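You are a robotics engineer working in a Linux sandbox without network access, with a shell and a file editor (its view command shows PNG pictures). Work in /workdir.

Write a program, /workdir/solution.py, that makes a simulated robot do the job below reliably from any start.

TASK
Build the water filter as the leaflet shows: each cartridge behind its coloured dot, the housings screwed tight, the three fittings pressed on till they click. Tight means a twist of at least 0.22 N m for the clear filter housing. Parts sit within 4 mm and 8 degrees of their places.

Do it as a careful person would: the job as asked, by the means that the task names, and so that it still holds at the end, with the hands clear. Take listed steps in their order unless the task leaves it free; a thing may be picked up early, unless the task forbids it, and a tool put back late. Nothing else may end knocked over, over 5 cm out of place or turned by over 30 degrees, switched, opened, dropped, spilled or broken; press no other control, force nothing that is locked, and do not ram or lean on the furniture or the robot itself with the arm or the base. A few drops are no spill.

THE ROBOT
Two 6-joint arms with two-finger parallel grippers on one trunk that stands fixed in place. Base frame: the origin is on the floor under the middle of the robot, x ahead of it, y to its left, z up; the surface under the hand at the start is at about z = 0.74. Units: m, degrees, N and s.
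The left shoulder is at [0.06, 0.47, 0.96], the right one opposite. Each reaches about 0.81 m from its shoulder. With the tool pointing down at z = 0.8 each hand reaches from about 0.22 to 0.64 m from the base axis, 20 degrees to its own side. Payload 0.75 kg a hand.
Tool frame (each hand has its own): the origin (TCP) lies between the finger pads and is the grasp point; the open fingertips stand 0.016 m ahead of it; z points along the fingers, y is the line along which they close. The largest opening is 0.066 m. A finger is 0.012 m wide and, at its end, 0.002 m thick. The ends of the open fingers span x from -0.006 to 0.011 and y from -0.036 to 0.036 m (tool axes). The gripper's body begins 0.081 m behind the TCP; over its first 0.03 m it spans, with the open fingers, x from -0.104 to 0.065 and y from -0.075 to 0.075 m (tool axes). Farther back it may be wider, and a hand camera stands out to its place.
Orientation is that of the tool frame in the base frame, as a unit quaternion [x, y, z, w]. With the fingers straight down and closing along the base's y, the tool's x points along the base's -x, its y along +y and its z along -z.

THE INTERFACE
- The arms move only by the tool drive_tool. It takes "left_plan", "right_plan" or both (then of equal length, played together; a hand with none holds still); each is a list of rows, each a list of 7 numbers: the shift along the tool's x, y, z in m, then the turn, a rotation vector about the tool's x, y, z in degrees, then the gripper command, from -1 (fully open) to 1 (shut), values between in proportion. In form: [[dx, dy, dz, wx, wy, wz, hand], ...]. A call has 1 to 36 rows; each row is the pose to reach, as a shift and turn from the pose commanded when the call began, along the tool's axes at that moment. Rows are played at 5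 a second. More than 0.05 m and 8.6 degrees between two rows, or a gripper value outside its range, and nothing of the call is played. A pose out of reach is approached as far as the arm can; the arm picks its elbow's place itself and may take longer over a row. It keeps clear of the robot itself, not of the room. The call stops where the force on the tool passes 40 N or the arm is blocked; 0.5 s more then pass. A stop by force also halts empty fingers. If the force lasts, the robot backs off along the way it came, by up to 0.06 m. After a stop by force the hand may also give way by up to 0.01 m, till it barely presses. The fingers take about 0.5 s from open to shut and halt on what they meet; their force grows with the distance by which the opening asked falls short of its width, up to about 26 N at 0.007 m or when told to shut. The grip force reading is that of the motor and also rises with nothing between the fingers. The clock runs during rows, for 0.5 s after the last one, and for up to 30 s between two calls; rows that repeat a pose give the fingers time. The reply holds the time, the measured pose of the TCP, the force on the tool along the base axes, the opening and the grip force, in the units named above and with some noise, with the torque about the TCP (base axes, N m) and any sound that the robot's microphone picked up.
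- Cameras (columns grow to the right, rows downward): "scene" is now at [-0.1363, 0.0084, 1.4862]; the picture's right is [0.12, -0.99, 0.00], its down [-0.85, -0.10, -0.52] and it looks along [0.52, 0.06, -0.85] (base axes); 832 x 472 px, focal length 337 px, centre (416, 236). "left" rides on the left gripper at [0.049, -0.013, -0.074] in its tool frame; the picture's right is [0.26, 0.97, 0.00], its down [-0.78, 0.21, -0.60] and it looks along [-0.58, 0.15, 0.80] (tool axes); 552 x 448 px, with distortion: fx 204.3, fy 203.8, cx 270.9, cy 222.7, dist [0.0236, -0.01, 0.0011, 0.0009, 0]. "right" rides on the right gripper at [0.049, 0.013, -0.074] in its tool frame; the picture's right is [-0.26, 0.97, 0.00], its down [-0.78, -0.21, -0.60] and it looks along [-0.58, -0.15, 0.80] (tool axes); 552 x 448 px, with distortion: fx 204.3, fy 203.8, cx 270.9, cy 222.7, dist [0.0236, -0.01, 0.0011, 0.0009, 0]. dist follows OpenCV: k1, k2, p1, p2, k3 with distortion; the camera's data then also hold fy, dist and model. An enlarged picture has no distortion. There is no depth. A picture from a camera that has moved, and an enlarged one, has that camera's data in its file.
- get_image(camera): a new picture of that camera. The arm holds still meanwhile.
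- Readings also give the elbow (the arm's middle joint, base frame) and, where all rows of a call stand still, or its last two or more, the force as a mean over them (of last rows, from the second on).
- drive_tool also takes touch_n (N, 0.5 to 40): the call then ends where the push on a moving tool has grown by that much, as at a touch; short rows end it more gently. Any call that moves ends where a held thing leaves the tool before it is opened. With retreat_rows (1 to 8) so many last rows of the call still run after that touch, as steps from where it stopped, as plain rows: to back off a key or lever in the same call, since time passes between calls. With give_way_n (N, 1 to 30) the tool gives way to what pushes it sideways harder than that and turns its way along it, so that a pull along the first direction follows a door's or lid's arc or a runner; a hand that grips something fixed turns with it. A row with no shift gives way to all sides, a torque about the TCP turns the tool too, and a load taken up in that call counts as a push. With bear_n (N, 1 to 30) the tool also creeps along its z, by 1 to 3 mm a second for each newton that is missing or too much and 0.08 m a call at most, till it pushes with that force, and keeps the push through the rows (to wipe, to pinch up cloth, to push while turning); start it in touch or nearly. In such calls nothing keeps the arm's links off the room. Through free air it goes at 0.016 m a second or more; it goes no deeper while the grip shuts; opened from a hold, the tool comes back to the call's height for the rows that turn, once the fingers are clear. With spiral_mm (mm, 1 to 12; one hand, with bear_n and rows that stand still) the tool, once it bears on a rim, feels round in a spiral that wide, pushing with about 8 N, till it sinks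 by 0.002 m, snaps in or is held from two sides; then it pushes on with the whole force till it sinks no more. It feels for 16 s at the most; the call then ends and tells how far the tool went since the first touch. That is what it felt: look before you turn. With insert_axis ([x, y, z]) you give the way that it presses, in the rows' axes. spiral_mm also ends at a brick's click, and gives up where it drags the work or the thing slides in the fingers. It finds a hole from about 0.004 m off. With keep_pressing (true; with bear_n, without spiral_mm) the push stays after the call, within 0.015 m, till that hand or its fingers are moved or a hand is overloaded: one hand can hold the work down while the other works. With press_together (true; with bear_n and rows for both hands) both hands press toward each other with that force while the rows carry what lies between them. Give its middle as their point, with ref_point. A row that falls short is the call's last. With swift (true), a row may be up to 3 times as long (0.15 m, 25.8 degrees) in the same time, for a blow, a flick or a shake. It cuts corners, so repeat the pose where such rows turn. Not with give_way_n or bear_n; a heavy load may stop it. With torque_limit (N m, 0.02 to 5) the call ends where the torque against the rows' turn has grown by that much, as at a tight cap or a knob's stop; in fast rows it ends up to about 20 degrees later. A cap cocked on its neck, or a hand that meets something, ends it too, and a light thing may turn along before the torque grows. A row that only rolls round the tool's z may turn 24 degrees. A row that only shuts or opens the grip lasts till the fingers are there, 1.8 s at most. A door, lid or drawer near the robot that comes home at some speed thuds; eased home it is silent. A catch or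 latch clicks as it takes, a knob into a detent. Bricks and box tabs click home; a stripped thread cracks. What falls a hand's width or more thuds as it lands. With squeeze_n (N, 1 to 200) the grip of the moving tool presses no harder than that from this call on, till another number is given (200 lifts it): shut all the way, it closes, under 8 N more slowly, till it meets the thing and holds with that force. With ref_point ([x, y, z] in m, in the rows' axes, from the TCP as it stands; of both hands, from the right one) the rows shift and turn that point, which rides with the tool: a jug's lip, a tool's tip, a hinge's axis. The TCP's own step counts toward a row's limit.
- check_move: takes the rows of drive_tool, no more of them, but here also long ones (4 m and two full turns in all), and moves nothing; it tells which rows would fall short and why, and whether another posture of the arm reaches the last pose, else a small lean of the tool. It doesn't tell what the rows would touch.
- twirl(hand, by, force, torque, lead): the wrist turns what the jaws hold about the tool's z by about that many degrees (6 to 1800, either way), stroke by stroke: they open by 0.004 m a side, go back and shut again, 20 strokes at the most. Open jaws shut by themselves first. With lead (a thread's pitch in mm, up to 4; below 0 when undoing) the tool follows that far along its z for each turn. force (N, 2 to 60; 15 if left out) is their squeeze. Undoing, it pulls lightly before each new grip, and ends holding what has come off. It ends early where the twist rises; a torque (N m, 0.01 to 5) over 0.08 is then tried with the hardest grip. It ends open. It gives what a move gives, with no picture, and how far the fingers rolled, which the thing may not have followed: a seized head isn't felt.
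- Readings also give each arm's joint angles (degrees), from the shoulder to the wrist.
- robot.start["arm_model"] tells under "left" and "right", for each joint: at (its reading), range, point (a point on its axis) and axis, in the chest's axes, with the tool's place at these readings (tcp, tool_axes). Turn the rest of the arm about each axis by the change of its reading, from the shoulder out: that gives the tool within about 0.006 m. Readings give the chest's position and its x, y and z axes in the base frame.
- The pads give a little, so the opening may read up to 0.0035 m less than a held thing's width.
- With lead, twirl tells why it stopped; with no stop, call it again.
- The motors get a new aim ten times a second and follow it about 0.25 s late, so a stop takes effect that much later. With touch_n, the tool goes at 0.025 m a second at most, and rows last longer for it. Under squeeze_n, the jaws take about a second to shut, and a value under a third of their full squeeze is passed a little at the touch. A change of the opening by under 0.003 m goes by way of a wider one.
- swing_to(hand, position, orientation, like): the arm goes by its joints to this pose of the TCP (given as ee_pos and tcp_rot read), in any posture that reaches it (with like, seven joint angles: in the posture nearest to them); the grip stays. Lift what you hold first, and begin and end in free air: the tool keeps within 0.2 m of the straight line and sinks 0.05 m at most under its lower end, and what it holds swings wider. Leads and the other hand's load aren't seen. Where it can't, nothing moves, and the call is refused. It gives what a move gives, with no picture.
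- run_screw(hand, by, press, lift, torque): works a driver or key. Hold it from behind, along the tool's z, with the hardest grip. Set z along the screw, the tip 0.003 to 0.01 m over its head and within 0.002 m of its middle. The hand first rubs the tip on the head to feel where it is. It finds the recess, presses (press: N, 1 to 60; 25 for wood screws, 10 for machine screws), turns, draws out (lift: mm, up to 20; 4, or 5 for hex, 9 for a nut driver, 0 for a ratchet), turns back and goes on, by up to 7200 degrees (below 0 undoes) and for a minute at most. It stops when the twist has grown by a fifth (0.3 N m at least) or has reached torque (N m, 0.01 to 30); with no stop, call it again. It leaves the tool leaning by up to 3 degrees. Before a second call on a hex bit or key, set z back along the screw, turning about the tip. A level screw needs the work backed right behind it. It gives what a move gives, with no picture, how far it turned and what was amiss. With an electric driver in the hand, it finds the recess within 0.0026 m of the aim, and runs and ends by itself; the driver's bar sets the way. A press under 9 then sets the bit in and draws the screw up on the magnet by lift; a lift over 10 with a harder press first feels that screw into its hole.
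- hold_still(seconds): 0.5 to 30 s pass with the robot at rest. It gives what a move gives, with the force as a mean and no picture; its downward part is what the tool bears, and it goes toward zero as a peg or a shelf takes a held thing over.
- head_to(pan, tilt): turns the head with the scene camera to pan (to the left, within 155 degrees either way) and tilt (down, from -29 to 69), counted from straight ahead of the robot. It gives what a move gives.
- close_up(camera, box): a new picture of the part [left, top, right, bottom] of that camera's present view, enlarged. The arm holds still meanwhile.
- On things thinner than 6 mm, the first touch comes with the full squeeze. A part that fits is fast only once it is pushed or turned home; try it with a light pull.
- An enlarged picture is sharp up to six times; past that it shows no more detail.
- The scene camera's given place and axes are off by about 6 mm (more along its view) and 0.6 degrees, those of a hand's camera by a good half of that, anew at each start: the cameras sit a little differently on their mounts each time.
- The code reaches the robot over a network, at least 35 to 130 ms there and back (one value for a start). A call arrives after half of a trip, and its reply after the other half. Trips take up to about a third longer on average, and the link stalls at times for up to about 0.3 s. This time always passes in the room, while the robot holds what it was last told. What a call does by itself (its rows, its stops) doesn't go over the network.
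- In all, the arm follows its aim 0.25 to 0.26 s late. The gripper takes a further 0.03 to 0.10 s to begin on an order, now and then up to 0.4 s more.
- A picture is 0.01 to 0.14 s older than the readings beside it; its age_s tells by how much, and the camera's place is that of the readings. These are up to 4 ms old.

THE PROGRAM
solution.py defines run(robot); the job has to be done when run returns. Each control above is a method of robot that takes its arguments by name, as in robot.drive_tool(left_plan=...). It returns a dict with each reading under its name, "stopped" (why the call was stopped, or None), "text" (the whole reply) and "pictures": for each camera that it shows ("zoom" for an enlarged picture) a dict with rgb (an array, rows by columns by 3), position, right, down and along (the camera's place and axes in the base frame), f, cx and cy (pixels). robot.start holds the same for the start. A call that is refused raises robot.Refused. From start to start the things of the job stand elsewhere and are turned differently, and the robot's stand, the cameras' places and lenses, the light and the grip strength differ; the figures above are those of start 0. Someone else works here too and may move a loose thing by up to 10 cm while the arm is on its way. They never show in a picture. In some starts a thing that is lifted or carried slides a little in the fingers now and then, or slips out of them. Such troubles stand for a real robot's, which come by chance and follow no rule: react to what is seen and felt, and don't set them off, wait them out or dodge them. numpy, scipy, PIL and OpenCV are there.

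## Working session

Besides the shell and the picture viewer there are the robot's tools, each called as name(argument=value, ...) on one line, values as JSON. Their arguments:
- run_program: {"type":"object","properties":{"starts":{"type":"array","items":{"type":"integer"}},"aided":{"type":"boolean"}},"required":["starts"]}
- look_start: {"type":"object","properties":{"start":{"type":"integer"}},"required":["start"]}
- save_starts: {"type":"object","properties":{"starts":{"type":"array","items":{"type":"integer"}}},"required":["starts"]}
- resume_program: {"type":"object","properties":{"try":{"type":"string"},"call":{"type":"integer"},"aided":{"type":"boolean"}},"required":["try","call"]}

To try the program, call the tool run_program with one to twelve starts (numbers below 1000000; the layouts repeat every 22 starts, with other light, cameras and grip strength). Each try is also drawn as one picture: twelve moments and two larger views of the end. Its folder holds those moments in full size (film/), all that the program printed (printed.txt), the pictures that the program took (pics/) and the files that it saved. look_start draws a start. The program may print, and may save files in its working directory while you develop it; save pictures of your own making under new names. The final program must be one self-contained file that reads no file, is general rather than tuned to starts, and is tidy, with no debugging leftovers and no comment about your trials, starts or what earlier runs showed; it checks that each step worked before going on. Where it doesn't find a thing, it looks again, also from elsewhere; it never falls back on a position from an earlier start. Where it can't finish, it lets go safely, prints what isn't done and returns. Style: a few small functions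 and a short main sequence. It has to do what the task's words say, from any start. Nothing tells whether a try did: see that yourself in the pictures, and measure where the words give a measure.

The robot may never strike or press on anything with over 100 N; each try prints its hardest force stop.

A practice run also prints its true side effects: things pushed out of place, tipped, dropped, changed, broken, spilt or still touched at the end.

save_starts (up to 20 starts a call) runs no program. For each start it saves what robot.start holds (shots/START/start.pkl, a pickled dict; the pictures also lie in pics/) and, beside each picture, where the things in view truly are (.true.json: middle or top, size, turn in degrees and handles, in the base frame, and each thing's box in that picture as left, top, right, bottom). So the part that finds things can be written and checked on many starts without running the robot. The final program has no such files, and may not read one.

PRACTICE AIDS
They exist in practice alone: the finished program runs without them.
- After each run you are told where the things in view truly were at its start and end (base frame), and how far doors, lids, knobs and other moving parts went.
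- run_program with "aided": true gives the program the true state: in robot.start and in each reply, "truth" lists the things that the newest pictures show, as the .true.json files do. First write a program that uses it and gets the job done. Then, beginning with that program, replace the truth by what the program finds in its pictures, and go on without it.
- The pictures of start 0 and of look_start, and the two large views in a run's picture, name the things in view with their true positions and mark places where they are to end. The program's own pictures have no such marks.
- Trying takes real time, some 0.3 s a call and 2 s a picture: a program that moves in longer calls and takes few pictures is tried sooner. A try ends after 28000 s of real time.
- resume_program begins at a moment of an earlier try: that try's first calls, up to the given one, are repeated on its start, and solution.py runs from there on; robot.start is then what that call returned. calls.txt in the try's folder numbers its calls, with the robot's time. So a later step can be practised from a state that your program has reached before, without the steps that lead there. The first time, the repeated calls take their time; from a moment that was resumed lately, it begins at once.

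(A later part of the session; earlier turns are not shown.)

```bash
cd /workdir; cat src/50_arm.py src/60_plan.py src/70_bench.py
```

```text
# ---------------------------------------------------------------- arms

UPPER_ARM, FOREARM, HAND = 0.3059, 0.3, 0.2
ELBOW_CRANK = radians([0, -11.31, 11.31, 0, 0, 0])
JOINTS = [0, 1, 3, 4, 5, 6]
OPEN = 0.066
STICKING = 0.016
MOST_LEAD = np.array([[0.025], [0.1]])
FLEX = deviations(1.3, 0.4)


class Setback(Exception):
    """A step did not work; it may after a new look."""


class Arm:
    """An arm whose readings are off by joint offsets and flex, and whose joints stick."""

    def __init__(self, robot, belief, side):
        self.robot, self.belief, self.side = robot, belief, side
        model = robot.start["arm_model"][side]
        self.shoulder = np.add(model["point"][1], robot.start["chest position"])
        self.mirror = np.where([1, 0, 0, 1, 0, 1], -np.sign(self.shoulder[1]), 1)
        self.limits = np.sort((radians(model["range"])[JOINTS].T - ELBOW_CRANK) * self.mirror, axis=0)
        self.limits += radians([[3, 3, 30, 4, 4, 4], [-3, -2, -8, -4, -4, -4]])
        self.offsets = belief.add(np.r_[radians([1.5, 1.5, 1.5, 2, 2, 3.5]), 0.002, 0.002, 0.002])
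        self.flex = belief.add(FLEX)
        self.reading, self.opening, self.lead = None, OPEN, np.zeros((2, 3))
        self.read(robot.start)
        self.command = self.reading
        self.camera = Camera(robot, belief, side, deviations(np.array([3.5, 3.5, 6]), 0.4), self)

    def forward(self, angles):
        azimuth, lean, elbow, *wrist = angles
        T = frame(self.shoulder, UP * azimuth) @ frame(rotvec=(0, lean, 0)) @ frame(UP * UPPER_ARM, (0, elbow, 0))
        return T @ frame(UP * FOREARM, UP * wrist[0]) @ frame(rotvec=(0, wrist[1], 0)) @ frame(UP * HAND, UP * wrist[2])

    def inverse(self, poses, roll=0.0):
        """Joint angles for the poses, stretched out where too far, with the forearm's roll near roll."""
        poses = np.array(poses)
        wrist = poses[:, :3, 3] - HAND * poses[:, :3, 2] - self.shoulder
        span = norm(wrist, axis=1)
        azimuth = np.arctan2(wrist[:, 1], wrist[:, 0])
        elbow = np.arccos(((span ** 2 - UPPER_ARM ** 2 - FOREARM ** 2) / (2 * UPPER_ARM * FOREARM)).clip(-1, 0.98))
        lean = np.arccos(wrist[:, 2] / span) - np.arctan2(FOREARM * np.sin(elbow), UPPER_ARM + FOREARM * np.cos(elbow))
        R = Rotation.from_euler("ZY", np.c_[azimuth, lean + elbow]).inv().as_matrix() @ poses[:, :3, :3]
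        flip = np.where(R[:, 0, 2] * np.cos(roll) + R[:, 1, 2] * np.sin(roll) < 0, -1, 1)
        return np.c_[azimuth, lean, elbow, np.arctan2(flip * R[:, 1, 2], flip * R[:, 0, 2]),
                     flip * np.arccos(R[:, 2, 2].clip(-1, 1)), np.arctan2(flip * R[:, 2, 1], -flip * R[:, 2, 0])]

    def pose(self, x=None):
        """Where the tool truly is."""
        x = self.belief.mean if x is None else x
        return frame(x[self.offsets][6:]) @ twisted(self.forward(self.angles + x[self.offsets][:6]), x[self.flex])

    def angles_for(self, poses, roll=0.0):
        """What the joints read when the tool is truly at these poses."""
        x = self.belief.mean
        return self.inverse(frame(-x[self.offsets][6:]) @ np.array(poses) @ inv(twisted(np.eye(4), x[self.flex])),
                            roll) - x[self.offsets][:6]

    def within_reach(self, pose):
        """The pose, drawn toward the shoulder where it would stretch the arm."""
        wrist = apply(pose, (0, 0, -HAND)) - self.shoulder
        return frame(wrist * (1, 1, 0) * min(np.sqrt(0.57 ** 2 - wrist[2] ** 2) / norm(wrist[:2]) - 1, 0)) @ pose

    def read(self, reply):
        before, self.reply = self.reading, reply
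        self.reading = frame(reply[self.side + "_ee_pos"], Rotation.from_quat(reply[self.side + "_tcp_rot"]).as_rotvec())
        self.angles = self.inverse([self.reading], radians(reply[self.side + "_joint angles"][4]) * self.mirror[3])[0]
        self.width, self.force = reply[self.side + "_gripper_width"], np.array(reply[self.side + "_force"])
        if before is not None:
            keep = np.exp(-norm(difference(self.reading, before) * [4, 4, 4, 1, 1, 1]))
            self.belief.loosen(self.flex, np.diag(FLEX ** 2) * (1 - keep ** 2), keep)

    def order(self, control, **arguments):
        try:
            self.read(getattr(self.robot, control)(**arguments))
        except self.robot.Refused as refusal:
            raise Setback(str(refusal))
        if "left the tool" in self.reply["text"]:
            self.command = self.reading
            raise Setback("the part has slipped out of the fingers")

    def drive(self, commands, **options):
        """Play commanded poses; tells why it stopped, if it did."""
        for first in range(0, len(commands), 36):
            twists = [difference(pose, self.command) for pose in commands[first:first + 36]]
            rows = [[*t[:3].tolist(), *np.degrees(t[3:]).tolist(), 1 - 2 * self.opening / OPEN] for t in twists]
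            self.order("drive_tool", **{self.side + "_plan": rows}, **options)
            if self.reply["stopped"] or "bear_n" in options:
                self.command = self.reading
                return self.reply["stopped"]
            if "out of reach" in self.reply["text"]:
                self.command = self.aim(self.angles)
                return None
            self.command = twisted(self.command, twists[-1])

    def aim(self, angles):
        """The command that brings the joints to these readings from above."""
        reading = self.forward(angles)
        return twisted(reading, (self.lead @ reading[:3, :3]).ravel())

    def lag(self):
        """The shift and turn by which the tool trails its command, in the room's axes."""
        return difference(self.command, self.reading).reshape(2, 3) @ self.reading[:3, :3].T

    def follow(self, poses, step=0.025, **options):
        stops, angles = [self.command], self.angles
        for pose in poses:
            angles = self.angles_for([pose], angles[3])[0]
            stops.append(self.aim(angles))
        return self.drive([T for a, b in zip(stops, stops[1:]) for T in line(a, b, step)], **options)

    def lift(self, height, step, back=UP):
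        self.follow([frame(back * (height + STICKING)) @ self.pose()], step)

    def lower(self, pose, point=PINCH, tolerance=0.015, back=UP):
        """Come down on a pose, where the joints' friction acts alike each time, till the point is over its place."""
        for attempt in range(12):
            rise = max(STICKING + 0.008 - (self.pose() - pose)[:3, 3] @ back * 2.5, 0)
            if self.follow([frame(back * rise) @ pose, pose] if rise > 0.003 else [pose], 0.012):
                raise Setback("the hand met something on its way down")
            self.lead = (self.lead + (self.lag() - self.lead) / (attempt + 1.2)).clip(-MOST_LEAD, MOST_LEAD)
            off = apply(self.pose(), point) - apply(pose, point)
            miss = norm(off - 0.7 * back * (off @ back))
            if miss < tolerance * (1 + 0.05 * attempt):
                return
        if miss > tolerance + 0.004:
            raise Setback("the hand does not get where it should")

    def bear(self, force, rows=6, **options):
        """Creep straight down till the tool pushes with that force; tells whether something clicked."""
        self.drive([self.command] * rows, bear_n=force, insert_axis=(-UP @ self.pose()[:3, :3]).tolist(), **options)
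        return "snap" in self.reply["text"] or "click" in self.reply["text"]

    def swing(self, angles):
        """Go to these joint angles, in rows if the arm finds no way of its own."""
        pose = self.forward(angles)
        like = np.insert(np.degrees(angles * self.mirror + ELBOW_CRANK), 2, 0)
        try:
            self.order("swing_to", hand=self.side, position=pose[:3, 3].tolist(), like=like.tolist(),
                       orientation=Rotation.from_matrix(pose[:3, :3]).as_quat().tolist())
            self.command = self.reading if self.reply["stopped"] else pose
        except Setback:
            stops = [self.command] + [self.forward(between) for between in np.linspace(self.angles, angles, 13)[1:]]
            self.drive([T for a, b in zip(stops, stops[1:]) for T in line(a, b, 0.03)])
        if self.reply["stopped"]:
            raise Setback(self.reply["stopped"])

    def grip(self, opening, **options):
        self.opening = float(np.clip(opening, 0, OPEN))
        self.drive([self.command], **options)

# ---------------------------------------------------------------- planning

CRUISE = TABLE + 0.2
TRUNK_FRONT = 0.585
OTHER_KIT = -0.37
TILTS, AZIMUTHS = radians(np.arange(0, 61, 5)), radians(np.arange(0, 360, 10))
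Grasp = namedtuple("Grasp", "arm tilt azimuth turn")
Move = namedtuple("Move", "cost grasp part seat")
Seat = namedtuple("Seat", "shape host at yaw entry clearance", defaults=[0, 0])


def hand_points(opening):
    """Points on the hand's surface, but for the very fingertips."""
    finger = np.array([(x, y, z) for z in np.arange(-0.07, 0.01, 0.013) for y in (0.003, min(0.04, 0.01 - 0.55 * z))
                       for x in (0.011 - 0.22 * z, 0.002, -0.007 + 0.37 * z)]) + (0, opening / 2, 0)
    boxes = [np.array(np.meshgrid(*[np.linspace(a, b, int((b - a) / 0.024) + 2) for a, b in box.reshape(3, 2)])).reshape(3, -1).T
             for box in HAND_BOXES]
    return np.vstack([finger, finger * (1, -1, 1), *boxes])


def gap_to_cylinders(points, cylinders):
    x, y, z = np.moveaxis(points, -1, 0).astype(np.float32, order="C")
    gap = np.ones_like(x)
    for u, v, radius, bottom, top in np.float32(cylinders):
        gap = np.minimum(gap, np.maximum(np.sqrt((x - u) ** 2 + (y - v) ** 2) - radius, np.maximum(z - top, bottom - z)))
    return gap


def gap_to_fixtures(points, bench, base):
    """The gap to the table, the slab, the two leaflets and the other kit."""
    x, y, z = np.moveaxis(apply(inv(bench), points), -1, 0)
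    leaflets = np.max([0.08 + 0.3 * z - x, z - 0.3, np.minimum(abs(y) - 0.2, y + 0.41)], axis=0)
    slab = (abs(apply(inv(base), points)) - SLAB).max(-1)
    return np.min([leaflets, np.maximum(y - OTHER_KIT, z - 0.03), slab + 0.008, z + 0.008], axis=0)


def crowding(gap):
    return np.where(gap < 0.004, np.inf, (np.maximum(0.025 - gap, 0) / 0.01) ** 2)


def grasp_poses(foot, shape, azimuths=AZIMUTHS, tilts=TILTS):
    """The tool's poses, by tilt and azimuth, that pinch a part whose foot is there."""
    poses = []
    for tilt in tilts:
        tip = (FINGER[0] - PINCH) @ (np.sin(tilt), 0, np.cos(tilt))
        point = foot + UP * max(shape.grip_height, tip - 0.001)
        poses.append([tool_pose(point, azimuth, tilt) @ frame(-PINCH) for azimuth in azimuths])
    return np.array(poses)


def carried(poses, points):
    return points @ poses[..., :3, :3].swapaxes(-1, -2) + poses[..., None, :3, 3]


def opening_for(shape):
    return min(OPEN, shape.grip_width + 0.022)


def strain(arm, poses, lift, cruise):
    """The cost of working between these poses and lift above them, and of getting there; endless where the arm cannot."""
    low = angles = arm.angles_for(poses)
    cost = (radians(35) / low[:, 2]) ** 3 + (low[:, 2] / radians(130)) ** 8
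    for height in sorted([0, lift, cruise / 2, cruise]):
        angles = arm.angles_for(raised(poses, height), angles[:, 3])
        margin = np.minimum(angles - arm.limits[0], arm.limits[1] - angles) + np.eye(6)[2] * (height > lift)
        margin, bend = margin.min(1), angles[:, 4] * np.sign(low[:, 4])
        cost += np.where((margin < 0) | (bend < radians(10)), np.inf, np.exp(-margin / 0.12) + np.exp(1 - bend / 0.25)) / 2
    wrist = raised(poses, cruise)[:, :3] @ (0, 0, -HAND, 1)
    cost += np.where(norm(wrist - arm.shoulder, axis=1) > 0.63, np.inf, 0)
    cost += crowding(poses[:, :3] @ (0, 0, -0.07, 1) @ (1, 0, 0.4) - TRUNK_FRONT)
    return cost + 0.7 * (low[:, 3] ** 2 + (low[:, 5] / 1.5) ** 2) * (1 - 0.7 * (low[:, 4] > 0.9))


def own_costs(shape):
    """The cost of each tilt and azimuth. A nozzle or neck must point out between the fingers, ahead or back,
    unless the fingers lean far enough to reach in under the neck."""
    tilts, angle = TILTS[:, None], abs(wrapped(AZIMUTHS))
    room = np.where((tilts > radians(38)) & (shape is SPOUT), radians(51) + tilts, radians(15.5) + 0.3 * tilts)
    aside = np.minimum(angle / room, (np.pi - angle) / radians(12)) * bool(shape.tubes)
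    return tilts / 0.3 + np.where(aside > 1, np.inf, 3 * aside ** 4)


def way_back(tool, shape):
    """The way on which an open hand leaves a part, and comes to it: upward, but along itself from under the spout's neck."""
    return -tool[:3, 2] if shape is SPOUT else UP


def steps_of(angle):
    return int(round(angle / AZIMUTHS[1])) % len(AZIMUTHS)


def carry_costs(source, own, yaw, target):
    """The cost of a carry between two stations, by arm, tilt, azimuth and the part's turn."""
    count = np.arange(len(AZIMUTHS))
    return (source + np.roll(own, steps_of(yaw), 1))[..., None] + target[:, :, (count[:, None] + count) % len(count)]


def cheapest(costs, arms, turn=None):
    """The least of such costs and its grasp, for any turn or for the one given."""
    costs = costs if turn is None else costs[..., [steps_of(turn)]]
    arm, tilt, azimuth, steps = np.unravel_index(costs.argmin(), costs.shape)
    return costs.min(), Grasp(arms[arm], TILTS[tilt], AZIMUTHS[azimuth], AZIMUTHS[steps] if turn is None else turn)


# ---------------------------------------------------------------- the bench

UPRIGHT = np.array([1, 1, 0, 0, 0, 1])
ANYWHERE, THIS_KIT, WELL_WITHIN = np.array([[(-0.29, 0.27), (-0.46, 0.37)], [(-0.25, 0.19), (-0.35, 0.335)],
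                                            [(-0.19, 0.06), (-0.32, 0.26)]])
LOW_ROUTES = [(TABLE + height, 0) for height in (0.07, 0.1, 0.135, 0.17)]
HIGH_ROUTES = [(CRUISE, back) for back in np.arange(0, 0.2, 0.04)]
BASE_SHIFTS = [deviations(0.6, 0.25) * UPRIGHT, deviations(4, 2) * UPRIGHT]


class Bench:
    """The robot and all that it knows of the things before it."""

    def __init__(self, robot):
        self.robot, self.belief = robot, Belief()
        self.arms = [Arm(robot, self.belief, side) for side in ("left", "right")]
        self.head = Camera(robot, self.belief, "scene", deviations(np.array([5, 5, 9]), 0.6))
        self.base = Thing(self.belief, BASE)
        self.parts = [Thing(self.belief, shape) for shape in [RING, CAP, HOUSING] * 3 + CARTRIDGES + [ELBOW, KNOB, SPOUT]]
        self.origin, self.dots, self.refuted = None, np.zeros((3, 3)), []

    def held(self, arm):
        return [part for part in self.parts if part.carrier is arm]

    def known(self):
        return [thing for thing in [self.base] + self.parts if thing.anchor is not None]

    def loose(self):
        return [part for part in self.parts if part.anchor is not None and not part.carrier]

    def missing(self, shape):
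        return [part for part in self.parts if part.shape is shape and part.anchor is None]

    def refute(self, part):
        """Forget a part that is not where it seemed to be, and ask more of the next sighting there."""
        self.refuted.append(part.foot())
        part.forget()

    def doubt(self, spot):
        return 1.15 ** sum(norm(spot - other) < 0.03 for other in self.refuted)

    def cylinders(self, without=()):
        return np.vstack([thing.shape.cylinders(thing.pose()) for thing in self.known() if thing not in without] + [np.zeros((0, 5))])

    def blockers(self, thing=None):
        """The cylinders that may hide a thing."""
        rings = [part for part in self.known() if part.shape is RING]
        host = [thing.carrier] if thing and thing.shape is CAP else []
        held = [placed(BEADS, ring.pose()) for ring in rings if ring.carrier in self.arms and ring is not thing]
        return np.vstack([self.cylinders([thing] + host + rings)] + held) + (0, 0, 0.001, 0.001, 0)

    def model(self, picture, thing):
        """The edge model of a thing together with the parts that are seated on it."""
        members = [(thing, np.eye(4))] + [(part, part.local()) for part in self.parts if part.carrier is thing and part.seated]
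        models = [(visible_edges(picture, member.shape, self.blockers(member)), T) for member, T in members]
        return lambda eye, pose: np.vstack([moved_edges(partial(model, pose=pose @ T), T, eye) for model, T in models])

    def gap(self, points, without=()):
        gap = gap_to_cylinders(points, self.cylinders(without))
        return gap if self.origin is None else np.minimum(gap, gap_to_fixtures(points, self.origin, self.base.pose()))

    def spots(self, step, room, area=ANYWHERE, without=()):
        """Places on the table with that much room around them."""
        spots = apply(self.origin, np.mgrid[slice(*area[0], step), slice(*area[1], step), :1].reshape(3, -1).T)
        fixtures = gap_to_fixtures(spots + UP * 0.1, self.origin, raised(self.base.pose(), 0.1)) - 0.008
        return spots[np.minimum(gap_to_cylinders(spots, self.cylinders(without)), fixtures) > room]

    def look(self, camera, thing, picture=None):
        """Fit the thing in a picture and learn from it; tells how well it showed, or 0."""
        picture = picture or camera.picture(apply(thing.pose(), thing.shape.hull))
        picture.pose = camera.pose()
        return self.observe(camera, picture, thing, self.model(picture, thing))

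    def observe(self, camera, picture, body, model):
        spread, gain = self.belief.spread(lambda x: picture.pose @ inv(camera.pose(x)) @ body.pose(x), deviations(0.25, 0.12))
        found = fit(picture, model, body.pose(), spread)
        if found.quality < SEEN:
            return 0
        self.belief.learn(gain, found)
        return found.quality

    def look_for(self, camera, thing, *spreads, picture=None, mover=None):
        """Look at a thing that may have moved by one of these spreads, the least that explains the picture well."""
        margin = np.r_[np.eye(3), -np.eye(3)][:, None] * spreads[-1][:3]
        picture = picture or camera.picture((apply(thing.pose(), thing.shape.hull) + margin).reshape(-1, 3))
        before, outcomes = self.belief.state(), []
        for rank, spread in enumerate(spreads):
            self.belief.restore(before)
            (mover or thing).loosen(spread)
            quality = self.look(camera, thing, picture)
            outcomes.append((quality - 0.04 * rank * bool(quality), rank, self.belief.state()))
            if quality > CLEAR:
                break
        merit, _, state = max(outcomes)
        self.belief.restore(state)
        return merit > 0

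    def tool_costs(self, arm, part, poses, lift):
        """The cost of each of these poses of the tool at a part, with room to rise by lift."""
        costs = strain(arm, poses, lift, CRUISE + part.shape.grip_height - apply(poses[0], PINCH)[2])
        able = np.isfinite(costs)
        costs[able] += crowding(self.gap(carried(poses[able], hand_points(opening_for(part.shape))), [part]).min(1))
        return costs

    def station_costs(self, part, foot, lift):
        """The cost, by arm, tilt and azimuth, of gripping the part with its foot there."""
        grips = grasp_poses(foot, part.shape).reshape(-1, 4, 4)
        stages = [(grips, lift)] + [(grips @ frame((0, 0, -0.1)), 0)] * (part.shape is SPOUT)
        return np.reshape([np.max([self.tool_costs(arm, part, *stage) for stage in stages], 0) for arm in self.arms], (2, len(TILTS), -1))

    def travel(self, arm, pose):
        """Go up, across by the joints, and down to the pose. A part is carried no higher than it needs to be."""
        held = self.held(arm)
        points = np.vstack([hand_points(arm.width), FINGER] + [apply(part.local(), part.shape.hull) for part in held])
        rolls = arm.angles[3], arm.angles_for([pose])[0, 3]
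        for height, back in LOW_ROUTES * bool(held) + HIGH_ROUTES:
            ends = [raised(T, max(height - apply(T, points)[:, 2].min(), least)) for T, least in ((arm.pose(), 0), (pose, 0.02))]
            stops = [arm.angles_for([frame((-k, 0, 0.7 * k)) @ ends[end]], rolls[end])[0].clip(*arm.limits)
                     for end, k in ((0, back), (1, back), (1, 0))]
            path = np.array([arm.forward(angles) for angles in np.linspace(stops[0], stops[1], 20)])
            if self.gap(carried(path, points), held).min() > (0.03 if height < CRUISE else 0.02):
                break
        arm.follow([raised(ends[0], STICKING)])
        for angles in stops if back else stops[2:]:
            arm.swing(angles)
        arm.lead = arm.lag()
        arm.lower(pose)

    def park(self, arms=None):
        for arm in arms or self.arms:
            pose = tool_pose(arm.shoulder + (0.2, 0, 0.1), 0, 0)
            if norm(difference(arm.pose(), pose)) > 0.15:
                self.travel(arm, pose)
```

```bash
cd /workdir; cat src/75_survey.py src/80_handle.py src/90_run.py
```

```text
# ---------------------------------------------------------------- looking about

HAND_VIEWS = [(-0.1, 0.1, 50), (0.0, 0.33, -90), (-0.2, 0.25, 0), (-0.15, 0.08, -20)]


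def find_base(bench):
    head, base = bench.head, bench.base
    spots = np.mgrid[0.3:0.8:0.004, -0.35:0.35:0.004, TABLE:1].reshape(3, -1).T
    for pan in (0, 15, -15):
        bench.robot.head_to(pan=pan, tilt=45)
        head.mount(bench.robot.get_image(camera="scene"))
        picture = head.picture(spots)
        for yaw in radians([0, 6, -6, 12, -12]):
            for spot in likely_spots(picture, BASE, spots, 2, yaw):
                base.put(frame(spot, UP * yaw), deviations(15, 3) * UPRIGHT)
                if read_base(bench, head):
                    bench.origin = base.pose() if bench.origin is None else bench.origin
                    return
    raise Setback("the filter base is not to be seen")


def read_base(bench, camera):
    """Look at the base, take the camera's white from it, and read its dots."""
    picture = camera.picture(apply(bench.base.pose(), BASE.hull))
    if not bench.look(camera, bench.base, picture):
        return False
    picture.pose = camera.pose()
    picture.white = camera.white = picture.colour_at(apply(bench.base.pose(), BASE.skin))
    dots = apply(bench.base.pose(), DOTS)
    seen = ~hidden_by(dots[:, 1], picture.pose[:3, 3], bench.blockers(bench.base))
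    bench.dots += np.array([picture.likeness(dots, colour).mean(1) * seen for colour in DOT_COLOURS]).T
    return True


def cartridge_order(bench):
    """The cartridge for each boss, by the dots."""
    orders = sorted(permutations(range(3)), key=lambda order: -bench.dots[range(3), order].sum())
    if bench.dots[range(3), orders[0]].sum() - bench.dots[range(3), orders[1]].sum() < 0.3:
        raise Setback("the coloured dots cannot be read")
    return [CARTRIDGES[k] for k in orders[0]]


def calibrate(bench, arm):
    """Learn where the hand's camera and joints truly are, from the fingers and from the base."""
    side = np.sign(arm.shoulder[1])
    for first, shift, turn, tilt in ((True, (-0.1, 0.08, 0.23), 0, 15), (False, (-0.06, 0.04, 0.22), 30, 30)):
        place = bench.base.pose()[:3, 3] + np.multiply(shift, (1, side, 1))
        bearing = np.arctan2(*(place - arm.shoulder)[1::-1])
        bench.travel(arm, arm.within_reach(tool_pose(place, bearing + radians(turn) * side, radians(tilt))))
        for opening in (0.025, OPEN) if first else ():
            arm.grip(opening)
            arm.grip(opening)
            edges = finger_edges(arm.width)
            bench.observe(arm.camera, arm.camera.picture(apply(arm.pose(), edges[:, :3]), True), arm, lambda *_: edges)
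        read_base(bench, arm.camera)
    bench.park()


def survey(bench, camera):
    """Check the loose parts' places on the table, and look for those that are missing, in this kit's area first."""
    table = bench.spots(0.05, 0)
    picture = camera.picture(np.vstack([table, table + 0.1 * UP]))
    eye = picture.pose[:3, 3]
    for part in [] if camera.arm else bench.loose():
        if not hidden_by(apply(part.pose(), part.shape.skin), eye, bench.blockers(part)).any():
            pose = aligned(picture, part.shape, part.foot(), [yaw_of(part.pose())])
            if judge(picture, part.shape, pose, bench.blockers(part))[0] < 0.8 * part.sureness:
                part.forget()
    for (area, least), shape in product([(THIS_KIT, SURE), (ANYWHERE, 1.2 * SURE)], EASIEST_FIRST):
        if bench.missing(shape):
            spots = bench.spots(0.003, shape.radius - 0.004, area)
            in_view = ~hidden_by(spots + shape.skin[-1, 2] * UP, eye, bench.blockers()) | (shape is RING)
            identify(bench, camera, picture, shape, spots[in_view], least)


def identify(bench, camera, overview, shape, spots, least):
    """Put missing parts of this shape at the spots where the overview, and then a closer look, surely show them."""
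    yaws = radians(np.arange(0, 360, 5)) if shape.tubes else [0]

    def judged(picture, spot):
        return judge(picture, shape, aligned(picture, shape, spot, yaws), bench.blockers())

    hints = [judged(overview, spot) for spot in likely_spots(overview, shape, spots, len(bench.missing(shape)) + 3)]
    for hint, pose in sorted(hints, key=lambda pair: -pair[0]):
        spot, missing = pose[:3, 3], bench.missing(shape)
        if missing and hint > 0.7 * least * bench.doubt(spot) and gap_to_cylinders(spot, bench.cylinders()) > shape.radius - 0.005:
            sureness, pose = judged(camera.picture(np.vstack([apply(frame(spot, UP * yaw), shape.hull) for yaw in yaws])), spot)
            if sureness > least * bench.doubt(spot):
                missing[0].put(pose, shape.leeway((4, 4, 0), 0, 6))
                missing[0].sureness = hint


def find(bench, shape):
    """The loose parts of this shape, looked for from the head and, if need be, from the hands."""
    def found():
        return [part for part in bench.known() if part.shape is shape and not part.seated]

    def complete():
        return found() and all(part.anchor is not None for part in bench.parts if part.shape.height > 0.05)

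    bench.park()
    survey(bench, bench.head)
    for arm in bench.arms:
        side = np.sign(arm.shoulder[1])
        for x, y, azimuth in HAND_VIEWS:
            if not complete():
                view = tool_pose(apply(bench.origin, (x, y * side, 0.26)), radians(azimuth) * side, 0)
                bench.travel(arm, arm.within_reach(view))
                bench.look(arm.camera, bench.base)
                survey(bench, arm.camera)
        bench.park()
    if not found():
        raise Setback(f"no {shape.name} is to be seen")
    return found()


# ---------------------------------------------------------------- handling parts

TIGHT, PITCH = 0.3, 0.002
ON_THREAD, SCREWED_HOME = 0.0395, 0.034
AWKWARD, NEIGHBOURHOOD = 14, 0.15
RING_STAGES = [(3, radians(2.5)), (3, radians(4)), (10, radians(6))]
SLIDES = [((1, 1, 1), 1.5, 1.5), ((1.5, 1.5, 9), 2, 2), ((8, 8, 10), 12, 12)]
MOST_SLIDE = radians(12)
LEAST_STROKE_TILT = radians(14)


def seat_pose(seat):
    return (seat.host.pose() if seat.host else np.eye(4)) @ frame(seat.at, UP * (seat.yaw or 0))


def plan(bench, parts, seat):
    """The next move toward filling the seat: straight there, to a spot to be gripped anew, or a neighbour out of the way."""
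    goal, own = seat_pose(seat), own_costs(seat.shape)
    sources = {part: bench.station_costs(part, part.foot(), 0.05) for part in parts}
    target = bench.station_costs(parts[0], goal[:3, 3], seat.clearance + 0.02)

    def last_leg(pose, source):
        turn = None if seat.yaw is None else yaw_of(goal) - yaw_of(pose)
        return cheapest(carry_costs(source, own, yaw_of(pose), target), bench.arms, turn)

    moves = [Move(*last_leg(part.pose(), sources[part]), part, seat) for part in parts]
    part = min(parts, key=lambda part: (sources[part] + TILTS[:, None]).min())
    if min(move.cost for move in moves) > AWKWARD:
        moves += stopovers(bench, part, lambda pose, stop: last_leg(pose, stop)[0] + 4)
    if min(move.cost for move in moves) > 2 * AWKWARD:
        moves = clearings(bench, part, part.foot() if sources[part].min() >= target.min() else goal[:3, 3]) or moves
    move = min(moves, key=lambda move: move.cost)
    if not np.isfinite(move.cost):
        raise Setback(f"no way is found to carry the {seat.shape.name}")
    return move


def stopovers(bench, part, cost_after):
    """The moves that put the part down elsewhere on the table."""
    moves, yaw = [], yaw_of(part.pose())
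    source, own = bench.station_costs(part, part.foot(), 0.05), own_costs(part.shape)
    for spot in free_spots(bench, part) if np.isfinite(source).any() else ():
        stop = bench.station_costs(part, spot, 0.05)
        costs = carry_costs(source, own, yaw, stop)
        for turn in AZIMUTHS[::2] if part.shape.tubes else [None]:
            cost, grasp = cheapest(costs, bench.arms, turn)
            pose = frame(spot, UP * (yaw + grasp.turn))
            if np.isfinite(cost) and bench.gap(apply(raised(pose, 0.02), part.shape.hull), [part]).min() > 0.015:
                moves.append(Move(cost + cost_after(pose, stop), grasp, part, Seat(part.shape, None, spot, yaw_of(pose))))
    return moves


def clearings(bench, part, place):
    """The moves that take the most hindering neighbour away from a place, and not next to other things."""
    def distance(spot):
        return norm((spot - place)[:2])

    others = [other for other in bench.loose() if other is not part and distance(other.foot()) < NEIGHBOURHOOD]
    for neighbour in sorted(others, key=lambda other: distance(other.foot()) - other.shape.height):
        shunned = [place] * 5 + [thing.foot() for thing in bench.known() if thing is not neighbour]
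        moves = stopovers(bench, neighbour, lambda pose, _: 12 * np.exp(-norm((shunned - pose[:3, 3])[:, :2], axis=1) / 0.06).sum())
        moves = [move for move in moves if distance(move.seat.at) > NEIGHBOURHOOD]
        if moves:
            return moves


def free_spots(bench, part):
    """The roomiest places to put a part down."""
    spots = bench.spots(0.01, part.shape.radius + 0.015, WELL_WITHIN, [part])
    return peaks(spots, bench.gap(spots + UP * 0.005, [part]) + bench.gap(spots + UP * 0.09, [part]), 0.045, 20, 0)


def pick(bench, part, grasp):
    arm, shape = grasp.arm, part.shape
    aside = grasp.azimuth - AZIMUTHS[steps_of(yaw_of(part.pose()))]
    back = way_back(tool_pose(0, grasp.azimuth, grasp.tilt), shape)

    def above(height):
        return grasp_poses(part.foot() + back * height, shape, [yaw_of(part.pose()) + aside], [grasp.tilt])[0, 0]

    top, flat = shape.height - shape.grip_height, shape.height < 0.015
    arm.opening = opening_for(shape)
    bench.travel(arm, above(top + 0.045))
    for height, tolerance in ((min(top + 0.012, 0.03), 0.003), (0.004 * flat, 0.0012)):
        if not bench.look_for(arm.camera, part, shape.leeway((2, 2, 0), 0, 6), shape.leeway((6, 6, 0), 0, 10)):
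            bench.refute(part)
            raise Setback(f"the {shape.name} is not where it was")
        arm.lower(above(height), PINCH, tolerance, back)
    if flat:
        arm.bear(1)
    arm.grip(0)
    nudge = shape.leeway((1, 1, 0.4), 0.7, 3)
    if abs(arm.width + 0.001 - shape.grip_width) > 0.003 or not bench.look_for(arm.camera, part, nudge, 3 * nudge):
        raise Setback(f"the {shape.name} is not in the fingers")
    part.hand_to(arm)
    arm.lift(0.02, 0.01)


def check_hold(bench, part, picture=None):
    """See how the part lies in the fingers now, as it may have slid."""
    arm, slides = part.carrier, [part.shape.leeway(*spread) for spread in SLIDES]
    if arm.width < part.shape.grip_width - 0.006 or not bench.look_for(arm.camera, part, *slides, picture=picture):
        raise Setback(f"the {part.shape.name} has slipped")


def look_at_seat(bench, part, seat, scope):
    """In one picture, see the held part and what lies within the scope's points."""
    camera = part.carrier.camera
    picture = camera.picture(np.vstack([apply(part.pose(), part.shape.hull), scope]))
    check_hold(bench, part, picture)
    if norm(difference(part.local(), part.anchor)[3:]) > MOST_SLIDE:
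        raise Setback(f"the {part.shape.name} has turned in the fingers")
    if seat.host is not bench.base:
        bench.look_for(camera, seat.host, seat.host.shape.leeway((0.2, 0.2, 0), 0.3, 0), picture=picture)
    return bench.look_for(camera, bench.base, *BASE_SHIFTS, picture=picture)


def press_in(bench, part, seat, place):
    """Press the held part in, as gently as it needs; tells whether it went home."""
    arm = part.carrier

    def home(margin):
        return (part.pose() - seat.host.pose() @ place)[2, 3] < margin

    if seat.shape.name in STUBS:
        return arm.bear(12, spiral_mm=4) or home(0.004) and arm.bear(24)
    if seat.shape is RING:
        for rows, most_lean in RING_STAGES:
            arm.bear(2, rows)
            look_at_seat(bench, part, seat, apply(seat.host.pose() @ place, RING.hull))
            if norm(part.pose()[:2, 2]) > most_lean:
                return False
        return home(0.008)
    arm.bear(3, 16)
    if not home(seat.entry / 2):
        arm.bear(6, spiral_mm=4)
    return home(max(seat.entry / 2, 0.003))


def insert(bench, part, seat, place):
    """Bring the held part over its place and press it in. Where it catches, try again toward the side that was held up."""
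    arm, aside = part.carrier, np.zeros(3)

    def above(height):
        return frame(UP * height + aside) @ seat.host.pose() @ place @ inv(part.local())

    start, tall = above(seat.clearance + 0.022), seat.clearance > 0.1
    bench.travel(arm, frame(start[:3, 2] * (-0.12, -0.12, 0) * tall) @ start)
    if not look_at_seat(bench, part, seat, apply(bench.base.pose(), BASE.hull)):
        raise Setback("the filter base is not where it was")
    if tall:
        arm.lower(above(seat.clearance + 0.022))
        arm.lower(above(seat.clearance + 0.006), part.local()[:3, 3], 0.002)
        arm.lower(above(seat.clearance - 0.03))
    for attempt in range(8 if seat.shape is RING else 4):
        arm.lower(above(seat.entry + 0.009), part.local()[:3, 3])
        look_at_seat(bench, part, seat, apply(seat.host.pose() @ place, part.shape.hull))
        arm.lower(above(seat.entry + 0.0035), part.local()[:3, 3], 0.0006 if seat.shape is RING else 0.001)
        if press_in(bench, part, seat, place):
            return
        lean = part.pose()[:3, 2] * (1, 1, 0)
        aside = aside / 2 + 0.0009 * unit(-lean if norm(lean) > radians(2) else np.array([np.cos(2.4 * attempt), np.sin(2.4 * attempt), 0]))
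        arm.lift(seat.entry, 0.008)
    raise Setback(f"the {part.shape.name} does not go home")


def let_go(arm, part, carrier):
    arm.grip(opening_for(part.shape))
    part.hand_to(carrier)
    arm.lift(part.shape.height - part.shape.grip_height + 0.02, 0.008, way_back(arm.pose(), part.shape))


def set_down(bench, part, pose):
    arm = part.carrier
    bench.travel(arm, raised(pose, 0.03) @ inv(part.local()))
    check_hold(bench, part)
    arm.lower(raised(pose, 0.005) @ inv(part.local()), part.local()[:3, 3], 0.003)
    arm.bear(2)
    foot, yaw = part.pose()[:3, 3], yaw_of(part.pose())
    let_go(arm, part, None)
    part.put(frame((*foot[:2], TABLE), UP * yaw), part.shape.leeway((3, 3, 0), 0, 4))


def check_seat(bench, camera, part, place):
    """See whether a part sits on its place, and take it as seated if so."""
    play = part.shape.leeway((0.7, 0.7, 1), 1, 6)
    if not bench.look_for(camera, part, play, 4 * play):
        return part.forget()
    miss = difference(part.local(), place)
    if norm(miss[:3]) < 0.004 and norm(miss[3:]) < radians(6):
        part.put(place, part.shape.leeway((0.4, 0.4, 0.4), 0.4, 0), part.carrier)
        part.seated = True


def mount(bench, part, grasp, seat):
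    """Put the held part on its seat, let go, and see that it sits there."""
    arm, yaw = grasp.arm, yaw_of(part.pose()) + grasp.turn - yaw_of(seat.host.pose()) if seat.yaw is None else seat.yaw
    place = frame(seat.at, UP * yaw)
    insert(bench, part, seat, place)
    let_go(arm, part, seat.host)
    part.put(place, np.zeros(6), seat.host)
    bench.look_for(arm.camera, bench.base, 2 * BASE_SHIFTS[0], BASE_SHIFTS[1])
    check_seat(bench, arm.camera, part, place)
    if not part.seated:
        raise Setback(f"the {part.shape.name} does not sit right")


def left_on(bench, seat):
    """The part, if any, that has been left on the seat, well or badly."""
    place = frame(seat.at, UP * (seat.yaw or 0))

    def there():
        return [part for part in bench.parts if part.shape is seat.shape and part.carrier is seat.host
                and norm(part.local()[:3, 3] - seat.at) < 0.03]

    for part in [] if there() else bench.missing(seat.shape)[:1]:
        part.put(place, part.shape.leeway((1, 1, 3), 4, 12), seat.host)
        picture = bench.head.picture(apply(part.pose(), part.shape.hull))
        if not bench.look(bench.head, part, picture) or judge(picture, part.shape, part.pose(), bench.blockers(part))[0] < SURE:
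            part.forget()
        elif seat.shape.name not in STUBS:
            check_seat(bench, bench.head, part, place)
    return there()


def plan_strokes(bench, housing):
    """The arm, the tilt and the azimuths, clockwise from above, of the best strokes round a housing."""
    costs, options = bench.station_costs(housing, housing.foot(), 0.02) + TILTS[:, None] / 0.3, []
    costs[:, TILTS < LEAST_STROKE_TILT] = np.inf
    for count in range(3, 11):
        window = np.array([np.roll(costs, k, 2) for k in range(count + 1)])
        cost, grasp = cheapest((window.mean(0) + 40 / count)[..., None], bench.arms)
        options.append((cost, grasp.arm, grasp.tilt, grasp.azimuth - AZIMUTHS[:count + 1]))
    cost, *best = min(options, key=lambda option: option[0])
    if not np.isfinite(cost):
        raise Setback("there is no room to turn the housing")
    return best


def stroke(arm, axis, angle):
    """Grip, turn clockwise about the upright axis till the twist is tight, and open; tells the turn and the stop."""
    arm.grip(0)
    start = arm.pose()
    turns = np.linspace(0, -angle, int(angle / radians(5)) + 1)[1:]
    stopped = arm.follow([frame(axis, UP * turn) @ frame(-axis) @ start for turn in turns], 0.04, torque_limit=TIGHT)
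    turned = wrapped(yaw_of(start) - yaw_of(arm.pose()))
    arm.grip(OPEN)
    return turned, stopped


def screw(bench, housing):
    arm, tilt, azimuths = plan_strokes(bench, housing)

    def grips(height):
        return raised(grasp_poses(housing.foot(), HOUSING, azimuths, [tilt])[0], height)

    arm.opening = OPEN
    bench.park()
    bench.travel(arm, grips(0.04)[0])
    stalls = 0
    for _ in range(60):
        if not bench.look_for(arm.camera, housing, 1.5 * BASE_SHIFTS[0], BASE_SHIFTS[1], mover=bench.base):
            raise Setback("the housing is not where it was")
        arm.lower(grips(0)[0], PINCH, 0.002)
        turned, stopped = stroke(arm, housing.foot(), azimuths[0] - azimuths[-1])
        housing.anchor[2, 3] = max(housing.anchor[2, 3] - PITCH * turned / (2 * np.pi), SCREWED_HOME)
        arm.follow(grips(0.022)[max(steps_of(turned + 0.2) - 1, 0)::-1], 0.04)
        stalls = stalls + 1 if stopped and turned < radians(15) else 0
        if stalls == 2:
            bench.look_for(arm.camera, housing, HOUSING.leeway((0, 0, 2), 0, 0))
            if housing.local()[2, 3] < SCREWED_HOME + 0.0025:
                return
    raise Setback("the housing does not come tight")


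# ---------------------------------------------------------------- the job

TRIES = 10


def put_aside(bench, part, rank):
    """Put a held part down on the table, at the handiest place or the next handiest."""
    places = np.array([frame(spot, UP * yaw) for spot in free_spots(bench, part) for yaw in AZIMUTHS])
    costs = bench.tool_costs(part.carrier, part, places @ inv(part.local()), 0.05) + 10 * norm(places[:, :3, 3] - part.foot(), axis=1)
    costs += [crowding(bench.gap(apply(raised(place, 0.02), part.shape.hull), [part]).min()) for place in places]
    set_down(bench, part, places[np.argsort(costs)[5 * rank]])


def recover(bench):
    """After a setback: put down what is held, and take the hands clear."""
    for arm, attempt in product(bench.arms, range(3)):
        try:
            for part in bench.held(arm):
                if arm.width < part.shape.grip_width - 0.006:
                    part.forget()
                elif attempt < 2:
                    put_aside(bench, part, attempt)
                else:
                    part.forget()
                    for _ in range(3):
                        arm.bear(2, 25)
            if arm.opening < OPEN:
                arm.grip(OPEN)
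            bench.park([arm])
        except Setback as trouble:
            print("setback:", trouble)


def install(bench, seat):
    """Get a part of the seat's shape onto the seat, in several tries if need be."""
    for attempt in range(TRIES):
        try:
            left = left_on(bench, seat) if attempt else []
            if left and left[0].seated:
                return left[0]
            move = plan(bench, left or find(bench, seat.shape), seat)
            pick(bench, move.part, move.grasp)
            if move.seat is seat:
                mount(bench, move.part, move.grasp, seat)
                return move.part
            set_down(bench, move.part, seat_pose(move.seat))
        except Setback as trouble:
            print("setback:", trouble)
            recover(bench)
            bench.base.loosen(BASE_SHIFTS[1])
            if not read_base(bench, bench.head):
                find_base(bench)
    raise Setback(f"the {seat.shape.name} is not in place")


def build(bench):
    base, bosses = bench.base, [1, 0, 2]
    for k in bosses:
        install(bench, Seat(RING, base, (*BOSSES[k], 0.028), None, 0.015, 0.027))
    order = cartridge_order(bench)
    cartridges = [install(bench, Seat(order[k], base, (*BOSSES[k], 0.0435), None, 0.0115, 0.012)) for k in bosses]
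    for cartridge in cartridges:
        install(bench, Seat(CAP, cartridge, (0, 0, 0.0943), None, 0.006, 0.006))
    for k in bosses:
        screw(bench, install(bench, Seat(HOUSING, base, (*BOSSES[k], ON_THREAD), None, 0.0035, 0.111)))
    for shape, yaw in ((ELBOW, np.pi / 2), (KNOB, None), (SPOUT, -np.pi / 2)):
        install(bench, Seat(shape, base, (*STUBS[shape.name], 0.028), yaw, 0.012, 0.012))


def run(robot):
    bench = Bench(robot)
    try:
        bench.park()
        find_base(bench)
        for arm in bench.arms:
            calibrate(bench, arm)
        build(bench)
        print("The water filter is built.")
    except Setback as trouble:
        print("Not done:", trouble)
    recover(bench)
```

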